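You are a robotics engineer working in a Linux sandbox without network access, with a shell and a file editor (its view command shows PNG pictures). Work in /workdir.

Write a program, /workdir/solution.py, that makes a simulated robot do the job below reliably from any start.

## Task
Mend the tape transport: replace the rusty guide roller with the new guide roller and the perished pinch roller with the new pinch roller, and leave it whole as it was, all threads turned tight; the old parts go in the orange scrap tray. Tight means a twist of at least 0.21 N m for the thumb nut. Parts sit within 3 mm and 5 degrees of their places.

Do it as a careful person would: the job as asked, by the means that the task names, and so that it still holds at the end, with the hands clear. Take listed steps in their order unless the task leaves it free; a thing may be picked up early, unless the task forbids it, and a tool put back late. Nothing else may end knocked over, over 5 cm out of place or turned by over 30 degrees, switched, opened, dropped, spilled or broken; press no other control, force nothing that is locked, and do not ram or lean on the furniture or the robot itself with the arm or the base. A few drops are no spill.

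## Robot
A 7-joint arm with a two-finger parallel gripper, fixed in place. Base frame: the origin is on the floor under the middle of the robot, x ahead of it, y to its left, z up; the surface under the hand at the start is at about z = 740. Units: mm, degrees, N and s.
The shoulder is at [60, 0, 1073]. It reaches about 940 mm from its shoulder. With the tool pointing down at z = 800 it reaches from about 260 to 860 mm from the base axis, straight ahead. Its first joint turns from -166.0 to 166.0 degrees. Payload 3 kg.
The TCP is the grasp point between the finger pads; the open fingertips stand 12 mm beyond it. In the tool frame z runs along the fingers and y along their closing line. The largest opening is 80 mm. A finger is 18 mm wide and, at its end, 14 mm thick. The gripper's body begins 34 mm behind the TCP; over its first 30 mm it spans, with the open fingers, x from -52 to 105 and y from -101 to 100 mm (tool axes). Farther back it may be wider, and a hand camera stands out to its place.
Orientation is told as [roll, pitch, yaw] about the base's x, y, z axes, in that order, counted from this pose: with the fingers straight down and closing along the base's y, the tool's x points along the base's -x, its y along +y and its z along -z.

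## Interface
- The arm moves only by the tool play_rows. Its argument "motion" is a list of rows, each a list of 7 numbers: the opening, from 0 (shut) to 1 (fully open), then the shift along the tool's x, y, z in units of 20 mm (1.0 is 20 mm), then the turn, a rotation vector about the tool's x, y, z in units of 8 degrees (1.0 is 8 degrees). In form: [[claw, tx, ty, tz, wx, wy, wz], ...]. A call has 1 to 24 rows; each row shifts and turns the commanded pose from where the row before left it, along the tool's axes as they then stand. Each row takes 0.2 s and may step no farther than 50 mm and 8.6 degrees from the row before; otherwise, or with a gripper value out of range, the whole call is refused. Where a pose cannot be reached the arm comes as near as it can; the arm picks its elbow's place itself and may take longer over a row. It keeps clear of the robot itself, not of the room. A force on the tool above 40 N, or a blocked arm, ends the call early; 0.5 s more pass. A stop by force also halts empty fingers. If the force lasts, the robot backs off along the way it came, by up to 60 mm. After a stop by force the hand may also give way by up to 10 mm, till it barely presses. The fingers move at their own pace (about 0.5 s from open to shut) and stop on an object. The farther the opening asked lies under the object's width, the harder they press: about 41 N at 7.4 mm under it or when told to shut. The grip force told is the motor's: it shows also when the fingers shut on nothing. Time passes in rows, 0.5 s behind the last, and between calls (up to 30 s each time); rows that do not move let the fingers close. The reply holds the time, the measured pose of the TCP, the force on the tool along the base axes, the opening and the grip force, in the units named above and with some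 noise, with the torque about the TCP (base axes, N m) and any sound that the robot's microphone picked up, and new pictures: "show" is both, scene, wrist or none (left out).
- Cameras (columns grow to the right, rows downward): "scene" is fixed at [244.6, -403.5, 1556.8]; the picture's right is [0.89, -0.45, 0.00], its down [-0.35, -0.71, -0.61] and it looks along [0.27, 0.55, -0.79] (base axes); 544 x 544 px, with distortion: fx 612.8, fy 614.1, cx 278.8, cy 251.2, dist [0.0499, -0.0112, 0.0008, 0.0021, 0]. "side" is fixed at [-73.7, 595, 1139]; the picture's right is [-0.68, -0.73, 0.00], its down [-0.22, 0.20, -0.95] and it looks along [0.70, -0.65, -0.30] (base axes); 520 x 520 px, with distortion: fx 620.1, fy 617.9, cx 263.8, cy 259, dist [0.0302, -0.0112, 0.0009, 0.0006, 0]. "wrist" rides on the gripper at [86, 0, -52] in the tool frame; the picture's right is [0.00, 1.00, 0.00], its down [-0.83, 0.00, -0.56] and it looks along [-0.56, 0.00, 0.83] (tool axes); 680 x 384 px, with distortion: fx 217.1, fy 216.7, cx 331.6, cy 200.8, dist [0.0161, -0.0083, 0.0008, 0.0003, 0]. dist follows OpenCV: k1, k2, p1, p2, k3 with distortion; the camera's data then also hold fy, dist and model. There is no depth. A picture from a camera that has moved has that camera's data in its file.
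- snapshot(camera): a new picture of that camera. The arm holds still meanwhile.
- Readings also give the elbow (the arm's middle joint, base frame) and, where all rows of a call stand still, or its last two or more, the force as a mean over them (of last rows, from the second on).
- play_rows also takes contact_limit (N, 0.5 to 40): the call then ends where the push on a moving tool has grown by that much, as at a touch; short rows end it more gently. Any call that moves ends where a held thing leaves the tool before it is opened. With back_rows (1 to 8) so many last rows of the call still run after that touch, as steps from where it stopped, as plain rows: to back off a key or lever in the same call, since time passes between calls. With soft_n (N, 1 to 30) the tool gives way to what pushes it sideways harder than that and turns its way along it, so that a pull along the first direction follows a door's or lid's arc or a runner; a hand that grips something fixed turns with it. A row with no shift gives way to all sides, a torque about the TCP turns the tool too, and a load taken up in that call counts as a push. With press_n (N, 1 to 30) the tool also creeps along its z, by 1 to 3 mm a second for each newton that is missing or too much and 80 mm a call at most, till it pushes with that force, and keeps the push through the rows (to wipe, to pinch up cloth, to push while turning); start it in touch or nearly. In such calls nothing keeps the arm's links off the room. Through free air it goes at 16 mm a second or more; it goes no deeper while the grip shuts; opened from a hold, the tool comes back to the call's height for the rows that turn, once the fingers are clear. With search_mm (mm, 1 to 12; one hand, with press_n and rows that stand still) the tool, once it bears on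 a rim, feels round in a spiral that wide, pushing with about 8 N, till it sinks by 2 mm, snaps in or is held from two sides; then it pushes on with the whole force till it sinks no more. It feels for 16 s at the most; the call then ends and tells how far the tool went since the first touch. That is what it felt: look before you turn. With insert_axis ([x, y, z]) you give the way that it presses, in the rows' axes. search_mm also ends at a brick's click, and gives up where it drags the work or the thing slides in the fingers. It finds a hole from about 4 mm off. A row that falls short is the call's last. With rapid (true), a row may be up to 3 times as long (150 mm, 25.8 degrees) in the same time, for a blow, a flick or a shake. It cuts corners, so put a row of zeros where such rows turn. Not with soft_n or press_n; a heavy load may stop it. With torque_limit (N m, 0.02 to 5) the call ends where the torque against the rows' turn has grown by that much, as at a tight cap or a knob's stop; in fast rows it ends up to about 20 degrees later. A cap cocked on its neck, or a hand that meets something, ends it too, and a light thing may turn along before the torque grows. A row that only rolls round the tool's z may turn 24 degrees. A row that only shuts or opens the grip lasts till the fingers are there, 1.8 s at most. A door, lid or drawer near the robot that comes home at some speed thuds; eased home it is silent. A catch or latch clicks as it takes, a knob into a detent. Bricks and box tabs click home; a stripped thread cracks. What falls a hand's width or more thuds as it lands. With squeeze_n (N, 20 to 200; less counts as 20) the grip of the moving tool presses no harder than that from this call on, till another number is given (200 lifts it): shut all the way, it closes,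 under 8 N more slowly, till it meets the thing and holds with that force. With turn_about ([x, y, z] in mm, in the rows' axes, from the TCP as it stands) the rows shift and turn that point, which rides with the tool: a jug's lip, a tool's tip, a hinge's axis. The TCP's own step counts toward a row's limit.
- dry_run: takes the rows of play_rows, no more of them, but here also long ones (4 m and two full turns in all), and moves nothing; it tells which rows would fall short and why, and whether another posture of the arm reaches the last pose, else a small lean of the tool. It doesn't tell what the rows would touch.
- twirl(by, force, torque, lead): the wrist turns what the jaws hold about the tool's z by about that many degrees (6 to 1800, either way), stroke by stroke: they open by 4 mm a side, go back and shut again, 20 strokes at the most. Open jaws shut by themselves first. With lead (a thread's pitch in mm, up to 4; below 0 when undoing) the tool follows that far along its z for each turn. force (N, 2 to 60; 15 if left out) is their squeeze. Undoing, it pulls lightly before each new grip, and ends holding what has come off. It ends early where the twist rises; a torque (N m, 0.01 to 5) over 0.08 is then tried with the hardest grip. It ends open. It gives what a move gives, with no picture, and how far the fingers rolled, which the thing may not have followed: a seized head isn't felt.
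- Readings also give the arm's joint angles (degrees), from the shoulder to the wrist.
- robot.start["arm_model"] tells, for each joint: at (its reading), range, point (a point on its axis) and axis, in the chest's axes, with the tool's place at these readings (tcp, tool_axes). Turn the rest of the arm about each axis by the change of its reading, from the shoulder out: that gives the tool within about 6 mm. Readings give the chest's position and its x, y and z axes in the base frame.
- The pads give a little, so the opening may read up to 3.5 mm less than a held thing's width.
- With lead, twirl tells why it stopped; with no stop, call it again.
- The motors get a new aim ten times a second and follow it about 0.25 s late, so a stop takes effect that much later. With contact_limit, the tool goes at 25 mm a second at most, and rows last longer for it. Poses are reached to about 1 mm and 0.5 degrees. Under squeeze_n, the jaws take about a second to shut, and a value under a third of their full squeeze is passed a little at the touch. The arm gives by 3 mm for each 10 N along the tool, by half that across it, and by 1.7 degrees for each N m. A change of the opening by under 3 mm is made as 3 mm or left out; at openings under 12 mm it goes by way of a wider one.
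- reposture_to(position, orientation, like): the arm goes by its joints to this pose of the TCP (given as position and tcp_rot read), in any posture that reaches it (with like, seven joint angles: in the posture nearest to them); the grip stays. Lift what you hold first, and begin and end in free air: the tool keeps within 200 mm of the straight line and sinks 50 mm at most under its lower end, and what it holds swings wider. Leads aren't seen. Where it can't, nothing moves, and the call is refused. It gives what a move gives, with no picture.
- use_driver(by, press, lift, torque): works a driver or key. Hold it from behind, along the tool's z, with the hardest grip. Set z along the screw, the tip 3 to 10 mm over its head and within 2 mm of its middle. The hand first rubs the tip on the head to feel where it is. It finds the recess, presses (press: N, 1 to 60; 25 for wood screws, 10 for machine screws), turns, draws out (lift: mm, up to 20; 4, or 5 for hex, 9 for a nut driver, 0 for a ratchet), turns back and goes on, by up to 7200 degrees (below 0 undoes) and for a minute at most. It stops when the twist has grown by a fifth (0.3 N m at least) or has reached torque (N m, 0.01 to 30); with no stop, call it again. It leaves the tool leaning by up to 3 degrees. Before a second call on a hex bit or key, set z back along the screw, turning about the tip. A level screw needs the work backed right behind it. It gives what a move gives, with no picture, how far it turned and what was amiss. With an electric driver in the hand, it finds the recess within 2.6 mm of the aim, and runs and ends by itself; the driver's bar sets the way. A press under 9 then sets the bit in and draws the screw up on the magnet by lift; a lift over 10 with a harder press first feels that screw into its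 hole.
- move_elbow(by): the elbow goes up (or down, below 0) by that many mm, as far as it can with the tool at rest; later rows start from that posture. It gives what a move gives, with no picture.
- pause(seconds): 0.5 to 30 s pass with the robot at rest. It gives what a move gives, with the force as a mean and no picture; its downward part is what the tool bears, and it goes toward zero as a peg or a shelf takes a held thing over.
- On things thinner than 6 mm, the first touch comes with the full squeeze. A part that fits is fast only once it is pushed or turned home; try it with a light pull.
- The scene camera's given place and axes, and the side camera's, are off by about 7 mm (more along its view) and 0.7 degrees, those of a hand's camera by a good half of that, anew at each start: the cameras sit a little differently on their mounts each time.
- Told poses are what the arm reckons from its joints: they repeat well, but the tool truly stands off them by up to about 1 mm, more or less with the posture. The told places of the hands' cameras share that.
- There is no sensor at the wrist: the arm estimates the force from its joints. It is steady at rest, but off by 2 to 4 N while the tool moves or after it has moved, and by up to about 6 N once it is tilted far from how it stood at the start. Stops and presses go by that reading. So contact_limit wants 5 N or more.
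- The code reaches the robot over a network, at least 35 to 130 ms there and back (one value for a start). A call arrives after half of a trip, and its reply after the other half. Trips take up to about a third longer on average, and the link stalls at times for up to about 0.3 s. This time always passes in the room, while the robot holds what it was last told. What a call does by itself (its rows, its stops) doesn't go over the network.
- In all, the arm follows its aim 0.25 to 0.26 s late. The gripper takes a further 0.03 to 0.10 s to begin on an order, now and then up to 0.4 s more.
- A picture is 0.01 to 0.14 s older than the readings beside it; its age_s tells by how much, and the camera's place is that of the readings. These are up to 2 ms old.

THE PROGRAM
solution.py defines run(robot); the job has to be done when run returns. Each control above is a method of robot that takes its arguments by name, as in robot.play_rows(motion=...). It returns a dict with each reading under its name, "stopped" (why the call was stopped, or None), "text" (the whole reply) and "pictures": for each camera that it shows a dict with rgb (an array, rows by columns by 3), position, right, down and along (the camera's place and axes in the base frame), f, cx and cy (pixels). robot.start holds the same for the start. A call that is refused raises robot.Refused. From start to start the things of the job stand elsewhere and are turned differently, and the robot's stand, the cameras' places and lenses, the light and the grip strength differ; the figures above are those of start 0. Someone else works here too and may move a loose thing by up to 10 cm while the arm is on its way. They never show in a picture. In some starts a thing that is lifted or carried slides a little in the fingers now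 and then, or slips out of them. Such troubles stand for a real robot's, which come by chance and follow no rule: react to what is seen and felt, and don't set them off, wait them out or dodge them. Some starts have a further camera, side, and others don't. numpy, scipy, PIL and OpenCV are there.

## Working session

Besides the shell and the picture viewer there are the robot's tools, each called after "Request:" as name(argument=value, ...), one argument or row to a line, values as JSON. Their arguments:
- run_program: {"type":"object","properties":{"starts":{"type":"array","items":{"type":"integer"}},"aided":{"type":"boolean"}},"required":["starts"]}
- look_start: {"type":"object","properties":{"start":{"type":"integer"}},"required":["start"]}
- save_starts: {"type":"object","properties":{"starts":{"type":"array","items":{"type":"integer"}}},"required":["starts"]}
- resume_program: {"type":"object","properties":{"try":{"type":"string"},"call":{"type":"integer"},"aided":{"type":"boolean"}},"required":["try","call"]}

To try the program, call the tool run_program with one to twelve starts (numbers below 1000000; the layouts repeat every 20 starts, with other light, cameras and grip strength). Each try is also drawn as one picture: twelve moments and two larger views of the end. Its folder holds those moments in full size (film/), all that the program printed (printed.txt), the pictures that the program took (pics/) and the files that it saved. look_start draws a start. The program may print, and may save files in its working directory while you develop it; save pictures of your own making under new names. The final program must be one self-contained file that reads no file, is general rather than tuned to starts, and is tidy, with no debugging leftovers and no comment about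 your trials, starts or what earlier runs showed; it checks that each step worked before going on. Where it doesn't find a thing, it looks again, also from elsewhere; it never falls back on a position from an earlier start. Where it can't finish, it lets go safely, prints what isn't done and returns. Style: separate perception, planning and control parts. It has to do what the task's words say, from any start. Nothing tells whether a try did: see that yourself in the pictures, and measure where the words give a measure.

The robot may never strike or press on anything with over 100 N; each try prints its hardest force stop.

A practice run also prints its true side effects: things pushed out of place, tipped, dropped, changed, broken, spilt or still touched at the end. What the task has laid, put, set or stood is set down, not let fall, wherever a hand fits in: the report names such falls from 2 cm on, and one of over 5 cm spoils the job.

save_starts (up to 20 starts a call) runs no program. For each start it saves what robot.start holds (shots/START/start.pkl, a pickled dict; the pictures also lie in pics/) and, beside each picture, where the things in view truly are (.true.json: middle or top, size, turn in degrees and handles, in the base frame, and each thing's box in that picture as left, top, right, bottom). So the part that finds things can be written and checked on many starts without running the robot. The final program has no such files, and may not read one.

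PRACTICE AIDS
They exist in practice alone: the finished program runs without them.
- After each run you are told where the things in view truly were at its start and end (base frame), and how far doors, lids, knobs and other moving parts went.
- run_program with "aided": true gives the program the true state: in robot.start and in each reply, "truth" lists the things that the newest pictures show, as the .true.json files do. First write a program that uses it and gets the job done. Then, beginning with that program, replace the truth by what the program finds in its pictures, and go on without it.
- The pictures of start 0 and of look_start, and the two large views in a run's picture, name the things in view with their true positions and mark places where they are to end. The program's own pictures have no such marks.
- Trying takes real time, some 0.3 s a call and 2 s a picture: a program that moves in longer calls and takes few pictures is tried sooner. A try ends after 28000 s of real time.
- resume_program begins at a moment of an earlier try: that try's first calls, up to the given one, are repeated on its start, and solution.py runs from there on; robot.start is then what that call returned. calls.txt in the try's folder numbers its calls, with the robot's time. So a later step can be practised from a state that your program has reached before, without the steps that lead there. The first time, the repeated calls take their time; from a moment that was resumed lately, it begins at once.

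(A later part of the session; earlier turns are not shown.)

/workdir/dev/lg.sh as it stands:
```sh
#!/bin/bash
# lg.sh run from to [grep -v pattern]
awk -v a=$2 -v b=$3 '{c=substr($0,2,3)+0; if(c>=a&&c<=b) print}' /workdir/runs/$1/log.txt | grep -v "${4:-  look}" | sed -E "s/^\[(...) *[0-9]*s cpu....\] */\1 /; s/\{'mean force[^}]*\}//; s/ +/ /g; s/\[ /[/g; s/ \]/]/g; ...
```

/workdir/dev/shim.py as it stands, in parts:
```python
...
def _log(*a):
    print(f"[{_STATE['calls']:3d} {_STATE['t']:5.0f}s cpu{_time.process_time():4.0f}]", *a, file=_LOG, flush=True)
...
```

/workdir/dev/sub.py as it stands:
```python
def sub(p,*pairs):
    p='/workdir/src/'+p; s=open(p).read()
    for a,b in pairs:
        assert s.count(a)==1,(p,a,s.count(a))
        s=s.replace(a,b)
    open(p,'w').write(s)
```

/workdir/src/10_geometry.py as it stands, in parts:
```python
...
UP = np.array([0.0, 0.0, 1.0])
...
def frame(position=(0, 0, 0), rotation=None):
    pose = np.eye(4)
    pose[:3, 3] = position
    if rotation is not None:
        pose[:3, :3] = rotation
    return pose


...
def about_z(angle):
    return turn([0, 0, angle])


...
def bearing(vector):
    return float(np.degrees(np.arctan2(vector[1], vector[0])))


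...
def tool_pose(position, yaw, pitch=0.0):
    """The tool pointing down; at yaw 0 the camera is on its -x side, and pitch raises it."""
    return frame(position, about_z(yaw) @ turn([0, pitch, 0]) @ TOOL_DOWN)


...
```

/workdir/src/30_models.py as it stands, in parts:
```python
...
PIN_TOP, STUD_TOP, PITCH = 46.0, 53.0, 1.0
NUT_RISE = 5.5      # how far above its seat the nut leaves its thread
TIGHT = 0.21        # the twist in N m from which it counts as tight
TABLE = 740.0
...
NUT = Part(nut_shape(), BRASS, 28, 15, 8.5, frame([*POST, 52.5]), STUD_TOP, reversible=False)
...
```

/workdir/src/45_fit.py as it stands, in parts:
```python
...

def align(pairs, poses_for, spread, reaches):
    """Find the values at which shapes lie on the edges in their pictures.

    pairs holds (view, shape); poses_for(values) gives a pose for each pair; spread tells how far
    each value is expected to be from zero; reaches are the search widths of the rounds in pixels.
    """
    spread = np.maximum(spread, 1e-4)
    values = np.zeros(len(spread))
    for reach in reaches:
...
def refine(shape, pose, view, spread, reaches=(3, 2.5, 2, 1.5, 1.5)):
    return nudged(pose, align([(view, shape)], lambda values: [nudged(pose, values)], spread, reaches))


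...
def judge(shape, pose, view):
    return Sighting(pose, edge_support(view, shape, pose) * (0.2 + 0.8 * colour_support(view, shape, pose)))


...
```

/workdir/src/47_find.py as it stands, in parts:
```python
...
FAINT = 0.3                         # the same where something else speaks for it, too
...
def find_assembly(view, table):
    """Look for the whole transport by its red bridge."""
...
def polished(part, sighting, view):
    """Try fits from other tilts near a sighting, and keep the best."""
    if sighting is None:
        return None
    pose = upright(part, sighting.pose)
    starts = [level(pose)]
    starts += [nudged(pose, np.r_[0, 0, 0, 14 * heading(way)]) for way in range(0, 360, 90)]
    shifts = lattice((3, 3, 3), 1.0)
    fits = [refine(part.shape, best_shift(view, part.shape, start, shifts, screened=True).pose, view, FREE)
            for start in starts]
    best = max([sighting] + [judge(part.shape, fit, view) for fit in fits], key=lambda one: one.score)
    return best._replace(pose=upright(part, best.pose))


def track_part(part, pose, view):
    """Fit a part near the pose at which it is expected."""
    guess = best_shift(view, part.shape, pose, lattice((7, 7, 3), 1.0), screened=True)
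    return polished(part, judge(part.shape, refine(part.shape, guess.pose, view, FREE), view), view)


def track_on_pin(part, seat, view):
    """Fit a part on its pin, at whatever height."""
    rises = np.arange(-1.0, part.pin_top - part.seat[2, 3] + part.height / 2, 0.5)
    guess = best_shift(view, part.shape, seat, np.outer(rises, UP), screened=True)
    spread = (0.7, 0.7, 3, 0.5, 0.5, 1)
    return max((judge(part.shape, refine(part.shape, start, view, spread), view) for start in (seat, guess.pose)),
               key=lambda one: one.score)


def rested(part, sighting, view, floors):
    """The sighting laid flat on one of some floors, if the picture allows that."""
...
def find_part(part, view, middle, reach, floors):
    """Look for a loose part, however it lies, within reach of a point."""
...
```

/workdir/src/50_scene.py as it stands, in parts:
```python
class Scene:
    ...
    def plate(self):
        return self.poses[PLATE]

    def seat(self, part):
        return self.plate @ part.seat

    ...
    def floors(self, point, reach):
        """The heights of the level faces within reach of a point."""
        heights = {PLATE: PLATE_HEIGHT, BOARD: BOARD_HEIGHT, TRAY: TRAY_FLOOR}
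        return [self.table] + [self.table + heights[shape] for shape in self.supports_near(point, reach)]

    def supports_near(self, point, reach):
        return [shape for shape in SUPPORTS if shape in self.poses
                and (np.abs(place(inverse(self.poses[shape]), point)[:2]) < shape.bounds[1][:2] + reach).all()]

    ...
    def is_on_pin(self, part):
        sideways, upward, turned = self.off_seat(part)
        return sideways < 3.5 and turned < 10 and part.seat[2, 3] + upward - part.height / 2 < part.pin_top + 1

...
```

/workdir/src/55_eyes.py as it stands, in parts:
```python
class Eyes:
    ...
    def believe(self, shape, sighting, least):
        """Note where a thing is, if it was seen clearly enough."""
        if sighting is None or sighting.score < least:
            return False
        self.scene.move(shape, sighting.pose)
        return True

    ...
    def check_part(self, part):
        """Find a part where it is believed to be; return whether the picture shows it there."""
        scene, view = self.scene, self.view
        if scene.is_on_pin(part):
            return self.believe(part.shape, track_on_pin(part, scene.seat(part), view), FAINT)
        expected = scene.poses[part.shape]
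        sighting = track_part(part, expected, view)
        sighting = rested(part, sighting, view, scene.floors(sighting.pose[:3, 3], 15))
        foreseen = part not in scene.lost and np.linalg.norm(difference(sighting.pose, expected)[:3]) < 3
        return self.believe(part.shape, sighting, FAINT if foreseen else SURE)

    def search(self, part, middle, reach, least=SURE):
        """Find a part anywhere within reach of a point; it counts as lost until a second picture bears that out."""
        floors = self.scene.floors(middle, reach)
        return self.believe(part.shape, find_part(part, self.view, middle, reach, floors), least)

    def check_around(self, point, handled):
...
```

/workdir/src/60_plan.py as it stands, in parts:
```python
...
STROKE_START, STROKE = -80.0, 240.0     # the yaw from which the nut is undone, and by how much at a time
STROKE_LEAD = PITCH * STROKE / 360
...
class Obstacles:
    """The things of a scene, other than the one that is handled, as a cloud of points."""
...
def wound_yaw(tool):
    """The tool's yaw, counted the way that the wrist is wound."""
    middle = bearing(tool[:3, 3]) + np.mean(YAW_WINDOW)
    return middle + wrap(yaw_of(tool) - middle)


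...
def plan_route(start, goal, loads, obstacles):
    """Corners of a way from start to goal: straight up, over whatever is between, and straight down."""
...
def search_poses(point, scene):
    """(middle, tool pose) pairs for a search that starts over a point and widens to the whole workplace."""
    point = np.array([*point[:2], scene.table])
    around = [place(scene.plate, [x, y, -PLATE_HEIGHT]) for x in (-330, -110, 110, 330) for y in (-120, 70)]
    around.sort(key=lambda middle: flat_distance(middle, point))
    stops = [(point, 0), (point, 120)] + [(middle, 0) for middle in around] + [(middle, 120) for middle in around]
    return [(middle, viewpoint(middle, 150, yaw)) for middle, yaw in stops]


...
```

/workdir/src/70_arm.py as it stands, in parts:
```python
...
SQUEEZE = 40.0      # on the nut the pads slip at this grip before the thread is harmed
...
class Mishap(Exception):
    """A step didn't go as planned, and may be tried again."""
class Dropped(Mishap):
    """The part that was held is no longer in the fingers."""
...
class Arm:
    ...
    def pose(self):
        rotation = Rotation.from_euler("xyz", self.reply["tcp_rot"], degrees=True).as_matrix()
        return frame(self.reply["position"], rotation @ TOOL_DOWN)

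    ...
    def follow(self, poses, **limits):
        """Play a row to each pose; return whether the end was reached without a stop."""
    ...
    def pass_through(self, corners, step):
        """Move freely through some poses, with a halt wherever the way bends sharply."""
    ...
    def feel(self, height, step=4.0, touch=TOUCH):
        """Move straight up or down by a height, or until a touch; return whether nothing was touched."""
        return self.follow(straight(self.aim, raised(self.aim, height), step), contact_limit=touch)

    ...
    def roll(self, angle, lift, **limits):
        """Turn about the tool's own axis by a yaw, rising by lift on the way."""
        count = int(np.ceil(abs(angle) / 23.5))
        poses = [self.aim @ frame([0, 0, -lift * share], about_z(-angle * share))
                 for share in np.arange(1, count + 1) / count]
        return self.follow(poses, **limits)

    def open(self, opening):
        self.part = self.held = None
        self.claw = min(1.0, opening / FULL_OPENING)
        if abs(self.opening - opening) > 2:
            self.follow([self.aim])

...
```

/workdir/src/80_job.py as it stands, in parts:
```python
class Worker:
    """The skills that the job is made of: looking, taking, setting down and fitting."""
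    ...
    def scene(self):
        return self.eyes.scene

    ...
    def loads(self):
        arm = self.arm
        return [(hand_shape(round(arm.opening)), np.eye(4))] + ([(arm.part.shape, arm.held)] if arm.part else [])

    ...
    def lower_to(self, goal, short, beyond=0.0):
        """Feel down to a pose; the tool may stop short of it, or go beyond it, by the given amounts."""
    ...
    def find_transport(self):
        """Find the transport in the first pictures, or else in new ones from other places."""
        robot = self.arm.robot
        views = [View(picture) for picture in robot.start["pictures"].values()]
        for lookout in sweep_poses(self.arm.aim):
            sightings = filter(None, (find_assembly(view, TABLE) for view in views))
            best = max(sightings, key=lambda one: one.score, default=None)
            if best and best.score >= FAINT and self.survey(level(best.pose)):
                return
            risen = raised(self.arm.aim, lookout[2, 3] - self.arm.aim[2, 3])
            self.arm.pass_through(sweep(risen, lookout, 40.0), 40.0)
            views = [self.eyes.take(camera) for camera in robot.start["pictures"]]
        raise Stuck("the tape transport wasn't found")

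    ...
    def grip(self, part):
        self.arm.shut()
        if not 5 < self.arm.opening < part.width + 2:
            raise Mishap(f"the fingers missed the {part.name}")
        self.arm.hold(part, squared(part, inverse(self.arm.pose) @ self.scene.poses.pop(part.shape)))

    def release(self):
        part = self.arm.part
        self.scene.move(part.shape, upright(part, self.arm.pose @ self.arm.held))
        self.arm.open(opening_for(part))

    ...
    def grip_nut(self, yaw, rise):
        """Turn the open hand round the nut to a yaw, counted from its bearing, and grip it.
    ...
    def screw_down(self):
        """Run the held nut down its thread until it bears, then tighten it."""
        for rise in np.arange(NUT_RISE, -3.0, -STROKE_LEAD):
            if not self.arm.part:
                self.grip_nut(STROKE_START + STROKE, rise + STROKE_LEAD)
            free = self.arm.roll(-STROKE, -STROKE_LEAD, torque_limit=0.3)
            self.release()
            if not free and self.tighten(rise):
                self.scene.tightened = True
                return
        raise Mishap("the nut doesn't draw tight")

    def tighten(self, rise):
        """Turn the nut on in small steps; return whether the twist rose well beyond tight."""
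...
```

Request:
run_program(
  starts=[1,2,5,6,7,9,10,11],
  aided=true,
)

```text
start 1: the program ran to its end; ended at 556 s after 304 calls; force stops 0; side effects: none; picture: runs/020_start1/film.png
truly, at the start (base frame, mm): guide roller middle [213.0, 524.0, 761.0], turned 84.0 degrees; pinch roller middle [305.0, 470.0, 761.0], turned -84.0 degrees; roller bridge middle [425.0, 354.0, 803.0], turned -45.0 degrees; thumb nut middle [425.0, 354.0, 814.0], turned -45.0 degrees; rusty guide roller middle [392.0, 387.0, 786.0], turned -45.0 degrees; perished pinch roller middle [457.0, 322.0, 786.0], turned -45.0 degrees; orange scrap tray top [626.0, 208.0, 744.0], turned -63.0 degrees; tape transport plate middle [449.0, 378.0, 777.0], turned -45.0 degrees; roller board middle [288.0, 518.0, 750.0], turned -43.0 degrees; scrap tray middle [626.0, 208.0, 755.0], turned -63.0 degrees
truly, at the end (base frame, mm): guide roller middle [392.0, 386.0, 786.0], turned 84.0 degrees; pinch roller middle [457.0, 321.0, 786.0], turned -34.0 degrees; roller bridge middle [425.0, 354.0, 803.0], turned -45.0 degrees; thumb nut middle [424.0, 353.0, 814.0], turned 168.0 degrees; rusty guide roller middle [610.0, 240.0, 756.0], turned -75.0 degrees; perished pinch roller middle [632.0, 198.0, 756.0], turned -50.0 degrees; orange scrap tray top [626.0, 208.0, 744.0], turned -63.0 degrees; scrap tray middle [626.0, 208.0, 755.0], turned -63.0 degrees; red patch lead middle [858.0, 172.0, 743.0]; tape transport plate middle [448.0, 378.0, 777.0], turned -45.0 degrees; blue patch lead middle [908.0, 123.0, 743.0]; red patch plug middle [926.0, 268.0, 747.0], turned -45.0 degrees; red patch plug middle [954.0, 240.0, 747.0], turned -45.0 degrees; tape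 transport leaflet middle [647.0, 576.0, 873.0], turned -45.0 degrees; blue patch plug middle [975.0, 218.0, 747.0], turned -45.0 degrees; blue patch plug middle [1003.0, 190.0, 747.0], turned -45.0 degrees
Trying again: the fingers missed the thumb nut.
Trying again: the thumb nut isn't where it was.
The tape transport is mended.
calls 304 time 556.4 cpu 94

start 2: the program ran to its end; ended at 517 s after 297 calls; force stops 0; side effects: none; picture: runs/020_start2/film.png
truly, at the start (base frame, mm): guide roller middle [513.0, 262.0, 761.0], turned 150.0 degrees; pinch roller middle [501.0, 156.0, 758.0], turned -127.0 degrees; roller bridge middle [501.0, 0.0, 803.0], turned -90.0 degrees; thumb nut middle [501.0, 0.0, 814.0], turned -90.0 degrees; rusty guide roller middle [501.0, 46.0, 786.0], turned -90.0 degrees; perished pinch roller middle [501.0, -46.0, 786.0], turned -90.0 degrees; orange scrap tray top [533.0, -254.0, 744.0], turned -93.0 degrees; scrap tray middle [533.0, -254.0, 755.0], turned -93.0 degrees; tape transport plate middle [535.0, 0.0, 777.0], turned -90.0 degrees; red patch lead middle [679.0, -435.0, 743.0]; pole board middle [600.0, -341.0, 653.0], turned -90.0 degrees
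truly, at the end (base frame, mm): guide roller middle [500.0, 45.0, 786.0], turned 150.0 degrees; pinch roller middle [500.0, -46.0, 786.0], turned -112.0 degrees; roller bridge middle [500.0, 0.0, 803.0], turned -90.0 degrees; thumb nut middle [500.0, -1.0, 814.0], turned 167.0 degrees; rusty guide roller middle [535.0, -215.0, 756.0], turned -90.0 degrees; perished pinch roller middle [532.0, -266.0, 756.0], turned -95.0 degrees; orange scrap tray top [533.0, -254.0, 744.0], turned -93.0 degrees; scrap tray middle [533.0, -254.0, 755.0], turned -93.0 degrees; red patch lead middle [679.0, -435.0, 743.0]; pole board middle [600.0, -341.0, 653.0], turned -90.0 degrees; tape transport plate middle [534.0, 0.0, 777.0], turned -90.0 degrees; blue patch lead middle [679.0, -505.0, 743.0]; red patch plug middle [794.0, -415.0, 747.0], turned -90.0 degrees; red patch plug middle [794.0, -455.0, 747.0], turned -90.0 degrees; blue patch plug middle [794.0, -485.0, 747.0], turned -90.0 degrees; tape transport leaflet middle [815.0, 0.0, 873.0], turned -90.0 degrees
The tape transport is mended.
calls 297 time 516.7 cpu 85

start 5: the program ran to its end; ended at 356 s after 159 calls; force stops 0; side effects: none; picture: runs/020_start5/film.png
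truly, at the start (base frame, mm): guide roller middle [475.0, 259.0, 761.0], turned -61.0 degrees; pinch roller middle [462.0, 349.0, 758.0], turned 117.0 degrees; roller bridge middle [501.0, 50.0, 803.0], turned -90.0 degrees; thumb nut middle [501.0, 50.0, 814.0], turned -90.0 degrees; rusty guide roller middle [501.0, 96.0, 786.0], turned -90.0 degrees; perished pinch roller middle [501.0, 4.0, 786.0], turned -90.0 degrees; orange scrap tray top [523.0, -206.0, 744.0], turned -105.0 degrees; scrap tray middle [523.0, -206.0, 755.0], turned -105.0 degrees; tape transport plate middle [535.0, 50.0, 777.0], turned -90.0 degrees
truly, at the end (base frame, mm): guide roller middle [475.0, 259.0, 761.0], turned -61.0 degrees; pinch roller middle [462.0, 349.0, 758.0], turned 117.0 degrees; roller bridge middle [500.0, 50.0, 803.0], turned -90.0 degrees; thumb nut middle [401.0, -40.0, 747.0], turned 31.0 degrees; rusty guide roller middle [500.0, 96.0, 786.0], turned -90.0 degrees; perished pinch roller middle [500.0, 4.0, 786.0], turned -90.0 degrees; orange scrap tray top [523.0, -206.0, 744.0], turned -105.0 degrees; roller board middle [521.0, 309.0, 750.0], turned -91.0 degrees; tape transport plate middle [534.0, 50.0, 777.0], turned -90.0 degrees; tape transport leaflet middle [815.0, 50.0, 873.0], turned -90.0 degrees
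Trying again: the roller bridge left the fingers.
Stopped: the roller bridge wasn't found. Not done: take off the bridge; scrap the rusty guide roller; fit the new guide roller; scrap the perished pinch roller; fit the new pinch roller; put the bridge back; screw the thumb nut tight; make sure that the rusty guide roller is in the tray; make sure that the perished pinch roller is in the tray.
calls 159 time 356.4 cpu 65

start 6: the program ran to its end; ended at 528 s after 305 calls; force stops 0; side effects: none; picture: runs/020_start6/film.png
truly, at the start (base frame, mm): guide roller middle [153.0, 662.0, 761.0], turned 39.0 degrees; pinch roller middle [220.0, 608.0, 761.0], turned 64.0 degrees; roller bridge middle [354.0, 496.0, 803.0], turned -45.0 degrees; thumb nut middle [354.0, 496.0, 814.0], turned -45.0 degrees; rusty guide roller middle [322.0, 528.0, 786.0], turned -45.0 degrees; perished pinch roller middle [387.0, 463.0, 786.0], turned -45.0 degrees; orange scrap tray top [575.0, 309.0, 744.0], turned -64.0 degrees; scrap tray middle [575.0, 309.0, 755.0], turned -64.0 degrees; tape transport plate middle [378.0, 520.0, 777.0], turned -45.0 degrees
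truly, at the end (base frame, mm): guide roller middle [321.0, 527.0, 786.0], turned 38.0 degrees; pinch roller middle [386.0, 462.0, 786.0], turned 34.0 degrees; roller bridge middle [354.0, 495.0, 803.0], turned -45.0 degrees; thumb nut middle [354.0, 494.0, 814.0], turned 152.0 degrees; rusty guide roller middle [560.0, 342.0, 756.0], turned -65.0 degrees; perished pinch roller middle [580.0, 298.0, 756.0], turned -49.0 degrees; orange scrap tray top [575.0, 309.0, 744.0], turned -64.0 degrees; scrap tray middle [575.0, 309.0, 755.0], turned -64.0 degrees; red patch lead middle [788.0, 314.0, 743.0]; blue patch lead middle [837.0, 264.0, 743.0]; tape transport plate middle [378.0, 518.0, 777.0], turned -45.0 degrees; red patch plug middle [855.0, 409.0, 747.0], turned -45.0 degrees; red patch plug middle [883.0, 381.0, 747.0], turned -45.0 degrees; blue patch plug middle [904.0, 360.0, 747.0], turned -45.0 degrees; blue patch plug middle [933.0, 332.0, 747.0], turned -45.0 degrees; tape transport leaflet middle [576.0, 718.0, 873.0], turned -45.0 degrees
The tape transport is mended.
calls 305 time 527.7 cpu 83

start 7: the program ran to its end; ended at 510 s after 294 calls; force stops 0; side effects: none; picture: runs/020_start7/film.png
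truly, at the start (base frame, mm): guide roller middle [177.0, 551.0, 758.0], turned 90.0 degrees; pinch roller middle [227.0, 497.0, 757.0], turned 38.0 degrees; roller bridge middle [390.0, 390.0, 803.0], turned -45.0 degrees; thumb nut middle [390.0, 390.0, 814.0], turned -45.0 degrees; rusty guide roller middle [357.0, 422.0, 786.0], turned -45.0 degrees; perished pinch roller middle [422.0, 357.0, 786.0], turned -45.0 degrees; orange scrap tray top [620.0, 211.0, 744.0], turned -49.0 degrees; roller board middle [247.0, 563.0, 750.0], turned -46.0 degrees; tape transport plate middle [414.0, 414.0, 777.0], turned -45.0 degrees
truly, at the end (base frame, mm): guide roller middle [356.0, 421.0, 786.0], turned 42.0 degrees; pinch roller middle [422.0, 357.0, 786.0], turned 4.0 degrees; roller bridge middle [389.0, 389.0, 803.0], turned -45.0 degrees; thumb nut middle [389.0, 389.0, 814.0], turned 139.0 degrees; rusty guide roller middle [604.0, 229.0, 756.0], turned -80.0 degrees; perished pinch roller middle [633.0, 198.0, 756.0], turned -60.0 degrees; orange scrap tray top [620.0, 211.0, 744.0], turned -49.0 degrees; scrap tray middle [620.0, 211.0, 755.0], turned -49.0 degrees; red patch lead middle [823.0, 208.0, 743.0]; pole board middle [701.0, 218.0, 653.0], turned -45.0 degrees; blue patch lead middle [872.0, 158.0, 743.0]; red patch plug middle [890.0, 303.0, 747.0], turned -45.0 degrees; red patch plug middle [919.0, 275.0, 747.0], turned -45.0 degrees; tape transport plate middle [413.0, 413.0, 777.0], turned -45.0 degrees; blue patch plug middle [940.0, 254.0, 747.0], turned -45.0 degrees; blue patch plug middle [968.0, 226.0, 747.0], turned -45.0 degrees
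The tape transport is mended.
calls 294 time 509.8 cpu 79

start 9: the program ran to its end; ended at 561 s after 351 calls; force stops 0; side effects: none; picture: runs/020_start9/film.png
truly, at the start (base frame, mm): guide roller middle [256.0, 546.0, 761.0], turned -47.0 degrees; pinch roller middle [200.0, 597.0, 759.0], turned 54.0 degrees; roller bridge middle [425.0, 425.0, 803.0], turned -45.0 degrees; thumb nut middle [425.0, 425.0, 814.0], turned -45.0 degrees; rusty guide roller middle [392.0, 457.0, 786.0], turned -45.0 degrees; perished pinch roller middle [457.0, 392.0, 786.0], turned -45.0 degrees; orange scrap tray top [642.0, 250.0, 744.0], turned -62.0 degrees; tape transport plate middle [449.0, 449.0, 777.0], turned -45.0 degrees; roller board middle [277.0, 596.0, 750.0], turned -49.0 degrees; tape transport leaflet middle [647.0, 647.0, 873.0], turned -45.0 degrees
truly, at the end (base frame, mm): guide roller middle [392.0, 456.0, 786.0], turned -47.0 degrees; pinch roller middle [457.0, 391.0, 786.0], turned 11.0 degrees; roller bridge middle [424.0, 425.0, 803.0], turned -45.0 degrees; thumb nut middle [424.0, 424.0, 814.0], turned 139.0 degrees; rusty guide roller middle [626.0, 281.0, 756.0], turned -65.0 degrees; perished pinch roller middle [649.0, 239.0, 756.0], turned -40.0 degrees; orange scrap tray top [643.0, 250.0, 744.0], turned -62.0 degrees; scrap tray middle [643.0, 250.0, 755.0], turned -62.0 degrees; red patch lead middle [858.0, 243.0, 743.0]; blue patch lead middle [908.0, 194.0, 743.0]; tape transport plate middle [448.0, 448.0, 777.0], turned -45.0 degrees; red patch plug middle [926.0, 339.0, 747.0], turned -45.0 degrees; red patch plug middle [954.0, 310.0, 747.0], turned -45.0 degrees; blue patch plug middle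 [975.0, 289.0, 747.0], turned -45.0 degrees; blue patch plug middle [1003.0, 261.0, 747.0], turned -45.0 degrees; tape transport leaflet middle [647.0, 647.0, 873.0], turned -45.0 degrees
The tape transport is mended.
calls 351 time 560.7 cpu 70

start 10: the program ran to its end; ended at 575 s after 329 calls; force stops 0; side effects: none; picture: runs/020_start10/film.png
truly, at the start (base frame, mm): guide roller middle [587.0, -182.0, 761.0], turned 45.0 degrees; pinch roller middle [559.0, -127.0, 757.0], turned 54.0 degrees; roller bridge middle [354.0, -354.0, 803.0], turned -135.0 degrees; thumb nut middle [354.0, -354.0, 814.0], turned -135.0 degrees; rusty guide roller middle [387.0, -322.0, 786.0], turned -135.0 degrees; perished pinch roller middle [322.0, -387.0, 786.0], turned -135.0 degrees; orange scrap tray top [204.0, -548.0, 744.0], turned -129.0 degrees; roller board middle [534.0, -208.0, 750.0], turned -135.0 degrees; tape transport plate middle [378.0, -378.0, 777.0], turned -135.0 degrees
truly, at the end (base frame, mm): guide roller middle [385.0, -321.0, 786.0], turned -24.0 degrees; pinch roller middle [320.0, -386.0, 786.0], turned -18.0 degrees; roller bridge middle [353.0, -353.0, 803.0], turned -135.0 degrees; thumb nut middle [353.0, -353.0, 814.0], turned 126.0 degrees; rusty guide roller middle [227.0, -521.0, 756.0], turned -130.0 degrees; perished pinch roller middle [192.0, -562.0, 756.0], turned 45.0 degrees; orange scrap tray top [204.0, -548.0, 744.0], turned -129.0 degrees; scrap tray middle [204.0, -548.0, 755.0], turned -129.0 degrees; red patch lead middle [172.0, -787.0, 743.0]; tape transport plate middle [377.0, -377.0, 777.0], turned -135.0 degrees; blue patch lead middle [123.0, -837.0, 743.0]; red patch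 plug middle [268.0, -855.0, 747.0], turned -135.0 degrees; red patch plug middle [240.0, -883.0, 747.0], turned -135.0 degrees; blue patch plug middle [219.0, -904.0, 747.0], turned -135.0 degrees; tape transport leaflet middle [576.0, -576.0, 873.0], turned -135.0 degrees; blue patch plug middle [190.0, -933.0, 747.0], turned -135.0 degrees
Trying again: the fingers missed the new pinch roller.
Trying again: the new pinch roller isn't where it was.
The tape transport is mended.
calls 329 time 574.5 cpu 90

start 11: the program ran to its end; ended at 499 s after 285 calls; force stops 0; side effects: none; picture: runs/020_start11/film.png
truly, at the start (base frame, mm): guide roller middle [472.0, 334.0, 761.0], turned -86.0 degrees; pinch roller middle [529.0, 303.0, 761.0], turned -89.0 degrees; roller bridge middle [501.0, 100.0, 803.0], turned -90.0 degrees; thumb nut middle [501.0, 100.0, 814.0], turned -90.0 degrees; rusty guide roller middle [501.0, 146.0, 786.0], turned -90.0 degrees; perished pinch roller middle [501.0, 54.0, 786.0], turned -90.0 degrees; orange scrap tray top [542.0, -159.0, 744.0], turned -100.0 degrees; tape transport plate middle [535.0, 100.0, 777.0], turned -90.0 degrees; roller board middle [518.0, 333.0, 750.0], turned -89.0 degrees; tape transport leaflet middle [815.0, 100.0, 873.0], turned -90.0 degrees
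truly, at the end (base frame, mm): guide roller middle [498.0, 144.0, 786.0], turned -106.0 degrees; pinch roller middle [499.0, 53.0, 786.0], turned -119.0 degrees; roller bridge middle [499.0, 98.0, 803.0], turned -90.0 degrees; thumb nut middle [498.0, 99.0, 814.0], turned 108.0 degrees; rusty guide roller middle [547.0, -130.0, 756.0], turned -89.0 degrees; perished pinch roller middle [540.0, -172.0, 756.0], turned -109.0 degrees; orange scrap tray top [542.0, -159.0, 744.0], turned -100.0 degrees; scrap tray middle [542.0, -159.0, 755.0], turned -100.0 degrees; red patch lead middle [679.0, -335.0, 743.0]; tape transport plate middle [532.0, 99.0, 777.0], turned -89.0 degrees; blue patch lead middle [679.0, -405.0, 743.0]; red patch plug middle [794.0, -315.0, 747.0], turned -90.0 degrees; red patch plug middle [794.0, -355.0, 747.0], turned -90.0 degrees; blue patch plug middle [794.0, -385.0, 747.0], turned -90.0 degrees; tape transport leaflet middle [815.0, 100.0, 873.0], turned -90.0 degrees; blue patch plug middle [794.0, -425.0, 747.0], turned -90.0 degrees
The tape transport is mended.
calls 285 time 499.3 cpu 87
```

```bash
cd /workdir; n=$(grep -m1 RECOVER runs/020_start5/log.txt | cut -c2-4); dev/lg.sh 020_start5 $((n-4)) $((n+10)) | cut -c1-170; echo ....; n=$(grep -m1 RECOVER runs/020_start1/log.txt | cut -c2-4); dev/lg.sh 020_start1 $((n-8)) $((n+22)) | cut -c1-150;
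```

```text
 87 play 1 [501.2 50.8 872.9] [-0.3 0.4 90.2] F [0.3 0.2 0.] Tz -0.09 w 28.1 
 88 play 4 [501. 50.7 838.6] [-0.3 0.4 90.2] F [0.5 0.3 -0.7] Tz -0.06 w 28.1 
 89 play 7 cont [501.3 50.6 812.] [-0.2 0.4 90.2] F [-0.5 0.7 -0.7] Tz -0.1 w 28.1 
 90 play 1 [500.4 50.6 812.] [-0.2 0.4 89.9] F [-2.1 0.3 -0.1] Tz -0.06 w 17.7 
 91 play 7 cont [500.2 50.5 837.] [-0.2 0.4 90.3] F [0.4 0.4 -0.4] Tz -0.22 w 0.6 STOP stopped in row 6: the held thing left the tool; the commanded pose is 
 91 == RECOVER the roller bridge left the fingers
 92 play 1 [500.1 50.6 836.8] [-0.2 0.4 90.3] F [0.4 0.4 -0.6] Tz -0.21 w 27.8 
 92 == look_for roller bridge
 93 play 14 [500.4 51. 890.8] [-0.1 -0.1 5.8] F [-0.9 -1.5 -0.1] Tz -0.13 w 27.8 
 94 see plate 0.72 [534.7 51.1 762.7] tilt 0 yaw -89.8 err [0.7 1.1 -14.3] tt 0 yaw -90.0 
 94 see roller bridge 0.08 [532.5 54.8 773.2] tilt 84 yaw 133.8 err [32.5 4.8 -29.8] tt 0 yaw -90.0 REJECTED
 95 play 18 [500.5 51.1 890.9] [0. 0. 126.] F [-0.9 0.8 -1.] Tz -0.01 w 27.8 
 96 see plate 0.88 [534.7 50.8 762.4] tilt 0 yaw -89.7 err [0.7 0.8 -14.6] tt 0 yaw -90.0 
 96 see roller bridge 0.06 [502.1 37. 767.7] tilt 2 yaw 114.5 err [2.1 -13. -35.3] tt 0 yaw -90.0 REJECTED
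 97 play 20 [415.8 -59.5 890.7] [0.1 -0.1 -8.1] F [-0.1 2.6 -0.9] Tz -0.12 w 27.8 
 98 see thumb nut 0.61 [401.6 -39.3 748.] tilt 0 yaw 32.2 err [0.6 0.7 1.] tt 0 yaw 31.0 
 98 see roller bridge - REJECTED
 99 play 13 [414.2 161.2 890.9] [-0.1 0. 21.3] F [-0.5 -1.2 0.4] Tz -0.03 w 27.8 
100 see roller bridge 0.31 [553.6 33.2 763.2] tilt 16 yaw 109.5 err [53.6 -16.8 -39.8] tt 0 yaw -90.0 
100 == inspect roller bridge
101 play 1 [414.2 161. 890.9] [-0.1 -0.1 21.2] F [-0.6 -1.1 0.4] Tz -0.05 w 80.0 
....
203 see plate 0.90 [449.1 377.9 762.3] tilt 0 yaw -45.0 err [0.1 -0.1 -14.7] tt 0 yaw -45.0 
203 see roller bridge 0.86 [425.5 353.8 803.] tilt 0 yaw -45.0 err [0.5 -0.2 0.] tt 0 yaw -45.0 
203 == carry_out screw the thumb nut tight
203 == pick_up thumb nut
203 == aim_at thumb nut
204 play 10 [343.8 252. 817.5] [0.3 0.1 130.] F [-1.8 0.8 1.] Tz 0.01 w 80.0 
205 play 1 [345.1 250.5 815.9] [-0.2 -0.1 129.8] F [-2.1 0.2 1.6] Tz 0.09 w 80.0 
206 play 1 [344.3 250.9 816.4] [-0.1 0. 129.9] F [-1.7 1. 0.8] Tz 0.04 w 80.0 
207 see thumb nut 0.78 [344.3 251.7 747.8] tilt 0 yaw 57.3 err [0.3 0.7 0.8] tt 0 yaw 46.0 
208 play 1 [344. 251.5 816.2] [-0.1 -0.1 129.9] F [0.3 0. 1.3] Tz -0.03 w 38.2 
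209 play 4 [343.8 251.6 786.6] [-0.1 0. 129.9] F [-2.5 -0.4 2.] Tz -0.11 w 38.2 
210 play 8 cont [343.7 252.3 756.8] [-0.1 0. 129.8] F [-1.9 -0.5 0.2] Tz 0.02 w 38.2 
211 play 1 [343.6 252.3 756.9] [-0.1 0. 129.9] F [-1.9 -0.6 0.2] Tz 0.03 w 0.0 
211 == RECOVER the fingers missed the thumb nut
212 play 1 [343.6 252.3 756.9] [-0.1 0. 129.9] F [-1.8 -0.7 0.2] Tz 0.02 w 25.0 
213 play 6 cont [343.8 251.5 786.7] [-0.1 -0.1 129.8] F [-2.3 0.1 -1.2] Tz -0.05 w 25.0 
213 == pick_up thumb nut
213 == aim_at thumb nut
214 play 1 [343.8 251.5 786.8] [-0.1 0. 130.2] F [-2.3 -1.6 -0.9] Tz -0.05 w 79.6 
215 play 4 [344.3 251.8 816.7] [-0.1 -0.1 130.1] F [-1.7 -0.5 -0.3] Tz 0.05 w 79.6 
216 see thumb nut 0.01 [336.4 250.7 754.2] tilt 15 yaw 57.9 err [51.4 -31.3 7.2] tt 0 yaw 48.0 REJECTED
216 == inspect thumb nut
217 play 3 [343.4 251.6 813.6] [0. -0.1 130.2] F [-2.1 0.2 0.6] Tz 0.09 w 79.6 
218 play 1 [344.3 251.7 813.4] [-0.1 -0.1 130.2] F [-2. 0.8 1.7] Tz 0.13 w 79.6 
219 see thumb nut 0.01 [344.7 244.4 751.3] tilt 3 yaw 57.3 err [59.7 -37.6 4.3] tt 0 yaw 48.0 REJECTED
220 play 14 [344.7 252.1 813.] [0. 0.2 39.9] F [-1.3 0.1 0.3] Tz 0.06 w 79.6 
221 see thumb nut 0.01 [338.1 244.7 743.6] tilt 14 yaw 56.6 err [53.1 -37.3 -3.4] tt 0 yaw 48.0 REJECTED
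221 == RECOVER the thumb nut isn't where it was
221 == look_for thumb nut
222 play 6 [344.4 252.6 890.6] [-0.1 0. 36.3] F [-2.1 -0.8 1.1] Tz -0.02 w 79.6 
223 see thumb nut 0.76 [285.4 287.7 741.6] tilt 22 yaw -43.7 err [0.4 5.7 -5.4] tt 0 yaw 48.0 
223 == inspect thumb nut
224 play 8 [285.9 287.9 806.8] [-0.3 0.1 45.3] F [-1.5 -0.8 0.7] Tz -0.02 w 79.6 
225 see thumb nut 0.81 [285.7 281.8 747.8] tilt 0 yaw -45.6 err [0.7 -0.2 0.8] tt 0 yaw 48.0 
225 == pick_up thumb nut
225 == aim_at thumb nut
226 play 3 [286. 282. 816.2] [-0.3 0.1 49.6] F [-2. 1.3 -0.2] Tz -0.07 w 79.6 
227 see thumb nut 0.83 [285.5 282.3 747.8] tilt 0 yaw -45.4 err [0.5 0.3 0.8] tt 0 yaw 48.0 
228 play 1 [286. 282. 816.2] [-0.3 0.1 50.1] F [-2.3 1.7 -0.5] Tz -0.02 w 37.8 
229 play 4 [285.3 282.7 786.3] [-0.3 0.1 50.1] F [-0.9 -1.2 1.7] Tz -0.09 w 37.8 
230 play 8 cont [285.6 282.9 756.6] [-0.4 0.1 50.1] F [-1.9 -0.3 -0.3] Tz 0.12 w 37.8 
231 play 1 [285.9 282.6 756.5] [-0.3 0.1 50.1] F [-1.8 -0.9 -0.4] Tz 0.13 w 27.3 
232 play 7 cont [285.7 282.2 790.] [-0.3 0.1 50.1] F [-2.3 -0.2 -2.1] Tz -0.08 w 27.3 
233 held thumb nut 0.89 [1.3 0. 8.2] skew 0.3 moved [0.8 0. -0.5 -0.3 0. -0.] err [0.3 0.4 1.1] tt 0 yaw 48.0
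```

```bash
cd /workdir; n=$(grep -m1 RECOVER runs/020_start10/log.txt | cut -c2-4); dev/lg.sh 020_start10 $((n-8)) $((n+22)) | grep -v play | cut -c1-150; echo; grep "==" runs/020_start9/log.txt | sed -E 's/^\[(...).*== /\1 /' | tr '\n' ';' | tail -c 700; for s in 1 2 6 7 9 10 11; do echo; grep -h " rise" runs/020_start$s/log.txt | sed -E 's/.*rise//; s/[a-z ]//g' | tr '\n' ' '; grep -c "== tighten" runs/020_start$s/log.txt | tr '\n' ' '; done
```

```text
169 dry every row is in reach
172 see roller board 0.77 [534. -208.3 739.7] tilt 0 yaw 45.0 err [0. -0.3 -10.3] tt 0 yaw -135.0 
172 see new pinch roller 0.81 [559.3 -126.7 757.6] tilt 25 yaw 131.3 err [0.3 0.3 0.6] tt 25 yaw 54.0 
173 dry every row is in reach
177 == RECOVER the fingers missed the new pinch roller
179 == pick_up new pinch roller
179 == aim_at new pinch roller
181 dry every row is in reach
183 see roller board 0.77 [534. -207.9 740.] tilt 0 yaw 45.0 err [0. 0.1 -10.] tt 0 yaw -135.0 
183 see new pinch roller 0.01 [563.9 -120.2 759.6] tilt 36 yaw 132.5 err [-68.1 9.8 7.6] tt 0 yaw 52.0 REJECTED
183 == inspect new pinch roller
185 see roller board 0.77 [533.1 -208.5 739.8] tilt 0 yaw 45.0 err [-0.9 -0.5 -10.2] tt 0 yaw -135.0 
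185 see new pinch roller 0.02 [569.8 -132. 757.5] tilt 39 yaw 128.2 err [-62.2 -2. 5.5] tt 0 yaw 52.0 REJECTED
187 see roller board 0.46 [536. -211.2 740.] tilt 0 yaw 44.8 err [2. -3.2 -10.] tt 0 yaw -135.0 
187 see new pinch roller 0.03 [565. -120.3 752.3] tilt 0 yaw 132.3 err [-67. 9.7 0.3] tt 0 yaw 52.0 REJECTED
187 == RECOVER the new pinch roller isn't where it was
187 == look_for new pinch roller
190 see roller board 0.58 [533.4 -208.6 739.6] tilt 0 yaw 44.9 err [-0.6 -0.6 -10.4] tt 0 yaw -135.0 
190 see new pinch roller 0.85 [632.9 -129.9 751.4] tilt 0 yaw 0.0 err [0.9 0.1 -0.6] tt 0 yaw 52.0 
190 == inspect new pinch roller
192 see new pinch roller 0.84 [632.3 -129.3 752.3] tilt 0 yaw -0.0 err [0.3 0.7 0.3] tt 0 yaw 52.0 
192 == pick_up new pinch roller
192 == aim_at new pinch roller
195 see new pinch roller 0.83 [632.3 -129.4 752.3] tilt 0 yaw 0.1 err [0.3 0.6 0.3] tt 0 yaw 52.0 

nch roller;164 inspect new pinch roller;167 pick_up new pinch roller;167 aim_at new pinch roller;180 line_up new pinch roller;186 inspect new pinch roller;189 carry_out put the bridge back;189 pick_up roller bridge;189 aim_at roller bridge;199 line_up roller bridge;205 inspect roller bridge;208 carry_out screw the thumb nut tight;208 pick_up thumb nut;208 aim_at thumb nut;218 line_up thumb nut;227 screw_down;229 tighten;273 tighten;298 tighten;333 tighten;341 inspect thumb nut;344 carry_out make sure that the rusty guide roller is in the tray;344 inspect rusty guide roller;347 carry_out make sure that the perished pinch roller is in the tray;347 inspect perished pinch roller;349 stand_clear;
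40.7 0.7 0.7 39.5 33.6 0.3 22.0 -0.3 -0.3 13.5 5.4 5.4 1 
40.5 0.6 0.6 40.0 -0.5 -0.5 22.1 -0.6 -0.6 13.4 5.7 5.7 1 
40.0 0.5 0.5 40.0 31.6 0.1 21.8 -0.2 -0.2 14.1 5.9 5.9 2 
39.9 1.0 1.0 39.1 33.3 -0.4 21.4 -0.6 -0.6 14.2 5.8 5.8 1 
40.1 0.6 0.6 39.6 0.0 0.0 21.6 -0.2 -0.2 13.8 6.2 6.2 4 
39.5 0.4 0.4 39.8 0.4 0.4 22.4 -0.6 -0.6 14.0 6.1 6.1 2 
39.4 -0.1 -0.1 38.9 -0.5 -0.5 22.8 -0.5 -0.5 13.8 5.7 5.7 1 
```

```bash
cd /workdir; for s in 9 6 10 11 1; do echo "start $s"; awk '/== screw_down/{f=1} f' runs/020_start$s/log.txt | awk '/== tighten/{printf "\n T:"} /STOP/{printf " [stop %s]", $0 ~ /row/ ? substr($0, index($0,"row"), 6) : ""} / play 2 /{for(i=1;i<=NF;i++) if($i=="Tz") printf " %s", $(i+1)} / play 11 torq/{printf " ."}'; echo; done; grep -m1 -o "grip_force[^,]*" runs/020_start9/printed.txt; sed -n '/^def rough_sightings/,/^def find_assembly/p' src/47_find.py
```

```text
start 9
 [stop row 4:] .
 T: -0.04 -0.02 0.09 -0.04 0.11 0.05 0.04 0.09 0.14 -0.02 0.13 0.03 0.07 0.08 0.19 0.14 0.04 0.01 . . . . . . . . [stop row 11] .
 T: 0.1 0.13 0.05 0.16 0.06 0.22 -0.03 0.16 0.07 0.1 0.01 0.18 0.05 -0.12 0.07 -0.04 0.03 0.05 [stop row 3:] .
 T: 0.09 -0.09 0.06 0.03 0.15 0.0 0.03 0.16 0.05 0.06 0.0 0.15 0.11 0.15 0.18 0.08 -0.07 0.02 . . . . [stop row 8:] .
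 T: 0.45 0.25 0.18 0.24
start 6
 . . [stop row 11] .
 T: -0.19 -0.01 0.02 0.02 0.0 0.06 -0.05 -0.1 0.04 0.05 0.12 0.12 0.09 -0.15 -0.14 0.08 0.01 0.12 . . . . . . . . . . . . [stop row 8:] .
 T: 0.02 -0.01 0.13 0.45 0.32 0.2 0.27
start 10
 . . . . . . . . . . [stop row 8:] .
 T: -0.02 -0.05 -0.1 0.03 -0.19 0.0 0.05 -0.07 -0.21 -0.09 -0.04 -0.04 -0.02 -0.07 -0.04 0.02 0.08 0.01 -0.04 . . . . . . [stop row 3:] .
 T: 0.34 0.33 0.42 0.07 0.15
start 11
 . . . . . . . . . . . . . . . . . . [stop row 3:] .
 T: 0.15 -0.06 0.32 0.5 0.31 0.16
start 1
 . . . . . . . . . . . . . . . . . . [stop row 3:] .
 T: 0.26 -0.07 0.01 0.26 0.38 0.32 0.07 0.02
def rough_sightings(shape, view, pixels, stances, reach):
    """The best shift near each of some pixels, for each stance given as (rotation, height)."""
    guesses = []
    for pixel in pixels:
        for rotation, height in stances:
            position = view.cast(pixel, height)[0]
            if not np.isnan(position).any():
                shifts = lattice((reach, reach, 0), max(1.8 / view.scale_at(position), reach / 10))
                guesses.append(best_shift(view, shape, frame(position, rotation), shifts))
    return guesses


def is_plausible(shape, pose, view):
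    """Whether a thing at that pose would be mostly in sight, and not sunk into another."""
    points = place(pose, shape.hull)
    return visible_share(view, shape, pose) > 0.55 and all(
        (other.distance(place(inverse(at), points)) < -1.8).mean() < 0.05
        for other, at, _ in view.in_front if other is not shape)


def find_assembly(view, table):
```

```bash
cd /workdir/dev; grep -h -i "sound\|crack\|thud" ../runs/020_*/log.txt | cut -c1-200 | head -5; cat > /tmp/e3.py <<'EOF'
from sub import sub
sub('55_eyes.py',
('''        if scene.is_on_pin(part):
            return self.believe(part.shape, track_on_pin(part, scene.seat(part), view), FAINT)
        expected = scene.poses[part.shape]
        sighting = track_part(part, expected, view)
        sighting = rested(part, sighting, view, scene.floors(sighting.pose[:3, 3], 15))
''', '''        expected = scene.poses[part.shape]
        sighting = track_part(part, expected, view)
        sighting = rested(part, sighting, view, scene.floors(sighting.pose[:3, 3], 15))
        if scene.is_on_pin(part):
            pinned = track_on_pin(part, scene.seat(part), view)
            if pinned.score > 0.75 * sighting.score:
                return self.believe(part.shape, pinned, FAINT)
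'''),
('''        floors = self.scene.floors(middle, reach)
        return self.believe(part.shape, find_part(part, self.view, middle, reach, floors), least)
''', '''        scene, view = self.scene, self.view
        sighting = find_part(part, view, middle, reach, scene.floors(middle, reach))
        if PLATE in scene.supports_near(middle, 20):
            sighting = clearest([sighting, track_on_pin(part, scene.seat(part), view),
                                 find_part(part, view, scene.plate[:3, 3], 100, scene.plate[2, 3] + np.array(LEDGES))])
        return self.believe(part.shape, sighting, least)
'''))
sub('30_models.py', ('NUT_RISE = 5.5 ', 'LEDGES = (30.0, 36.0, 45.5)     # heights over the plate at which a fallen part may come to rest\nNUT_RISE = 5.5 '))
sub('45_fit.py', ('''def align(pairs''', '''def clearest(sightings):
    """The best of some sightings, which may be None."""
    return max(filter(None, sightings), key=lambda one: one.score, default=None)


def align(pairs'''))
sub('47_find.py',
('''    best = max([sighting] + [judge(part.shape, fit, view) for fit in fits], key=lambda one: one.score)''',
 '''    best = clearest([sighting] + [judge(part.shape, fit, view) for fit in fits])'''),
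('''    return max((judge(part.shape, refine(part.shape, start, view, spread), view) for start in (seat, guess.pose)),
               key=lambda one: one.score)''',
 '''    return clearest(judge(part.shape, refine(part.shape, start, view, spread), view) for start in (seat, guess.pose))'''))
sub('60_plan.py',
('''    stops = [(point, 0), (point, 120)] + [(middle, 0) for middle in around] + [(middle, 120) for middle in around]
''', '''    stops = [(point, yaw) for yaw in (0, 90, 175, -90)] + [(middle, yaw) for yaw in (0, 120) for middle in around]
'''))
sub('80_job.py',
('''            sightings = filter(None, (find_assembly(view, TABLE) for view in views))
            best = max(sightings, key=lambda one: one.score, default=None)
''', '''            best = clearest(find_assembly(view, TABLE) for view in views)
'''),
('''        for rise in np.arange(NUT_RISE, -3.0, -STROKE_LEAD):
            if not self.arm.part:
                self.grip_nut(STROKE_START + STROKE, rise + STROKE_LEAD)
            free = self.arm.roll(-STROKE, -STROKE_LEAD, torque_limit=0.3)
            self.release()
            if not free and self.tighten(rise):
                self.scene.tightened = True
                return
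        raise Mishap("the nut doesn't draw tight")
''', '''        rise = NUT_RISE
        while not self.scene.tightened:
            if rise < -4:
                raise Mishap("the nut doesn't draw tight")
            if not self.arm.part:
                self.grip_nut(STROKE_START + STROKE, rise)
            start = wound_yaw(self.arm.aim)
            free = self.arm.roll(-STROKE, -STROKE_LEAD, torque_limit=1.6 * TIGHT)
            self.release()
            rise -= PITCH * max(start - wound_yaw(self.arm.aim), 90) / 360
            if rise < (-1.0 if free else 2.0):
                self.scene.tightened = self.tighten(rise)
'''))
open('drop.py','w').write('''
import random as _random
_D = {"rng": None, "plan": None}
def _slip(worker):
    arm = worker.arm
    _D["plan"] = None
    rows = lambda claw: arm.robot.play_rows(motion=[[claw, 0, 0, 0, 0, 0, 0]], squeeze_n=SQUEEZE)
    rows(min(1, (arm.opening + 6) / 80)); arm.reply = rows(0.0)
    _log("== DROP", arm.part.name)
    raise Dropped(f"test drop of {arm.part.name}")
_carry_out, _withdraw, _travel = Worker.carry_out, Worker.withdraw, Worker.travel
def _co(self, step):
    if _D["rng"] is None: _D["rng"] = _random.Random(int(abs(self.scene.plate[:3, 3].sum()) * 1000))
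    r = _D["rng"]
    _D["plan"] = r.choice(["lift", "lift", "early", "late", "late", None])
    return _carry_out(self, step)
def _wd(self):
    if self.arm.part and _D["plan"] == "lift":
        self.arm.feel(_D["rng"].uniform(18, 28), step=5.0); _slip(self)
    return _withdraw(self)
def _tr(self, goal):
    if self.arm.part and _D["plan"] in ("early", "late"):
        route = plan_route(self.arm.aim, goal, self.loads(), Obstacles(self.scene))
        share = _D["rng"].uniform(0.05, 0.45) if _D["plan"] == "early" else _D["rng"].uniform(0.55, 1.05)
        self.arm.pass_through(route[:max(1, int(share * len(route)))], 25.0); _slip(self)
    return _travel(self, goal)
Worker.carry_out, Worker.withdraw, Worker.travel = _co, _wd, _tr
import builtins
def print(*a):
    if "test drop" not in str(a[0]): builtins.print(*[str(x)[:130] for x in a])
''')
open('tighttest.py','w').write('''
_sc = Worker.stand_clear
def _undo(self):
    if self.scene.tightened:
        self.arm.open(38.0)
        nut = self.scene.poses[NUT.shape]
        self.lower_to(tool_pose(nut[:3, 3] + NUT.grip_height * UP, bearing(nut[:3, 3])), short=3)
        self.grip(NUT)
        out = []
        for k in range(14):
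            self.arm.follow([self.arm.aim @ frame(rotation=about_z(-1.0))] * 2)
            t = []
            for _ in range(6):
                self.arm.follow([self.arm.aim]); t.append(self.arm.twist)
            out.append(round(float(np.mean(t)), 2))
        print("undo", out)
        self.release()
    _sc(self)
Worker.stand_clear = _undo
''')
EOF
PYTHONPATH=. python /tmp/e3.py && ./build.sh shim drop tighttest
```

```text
2101 solution.py
```

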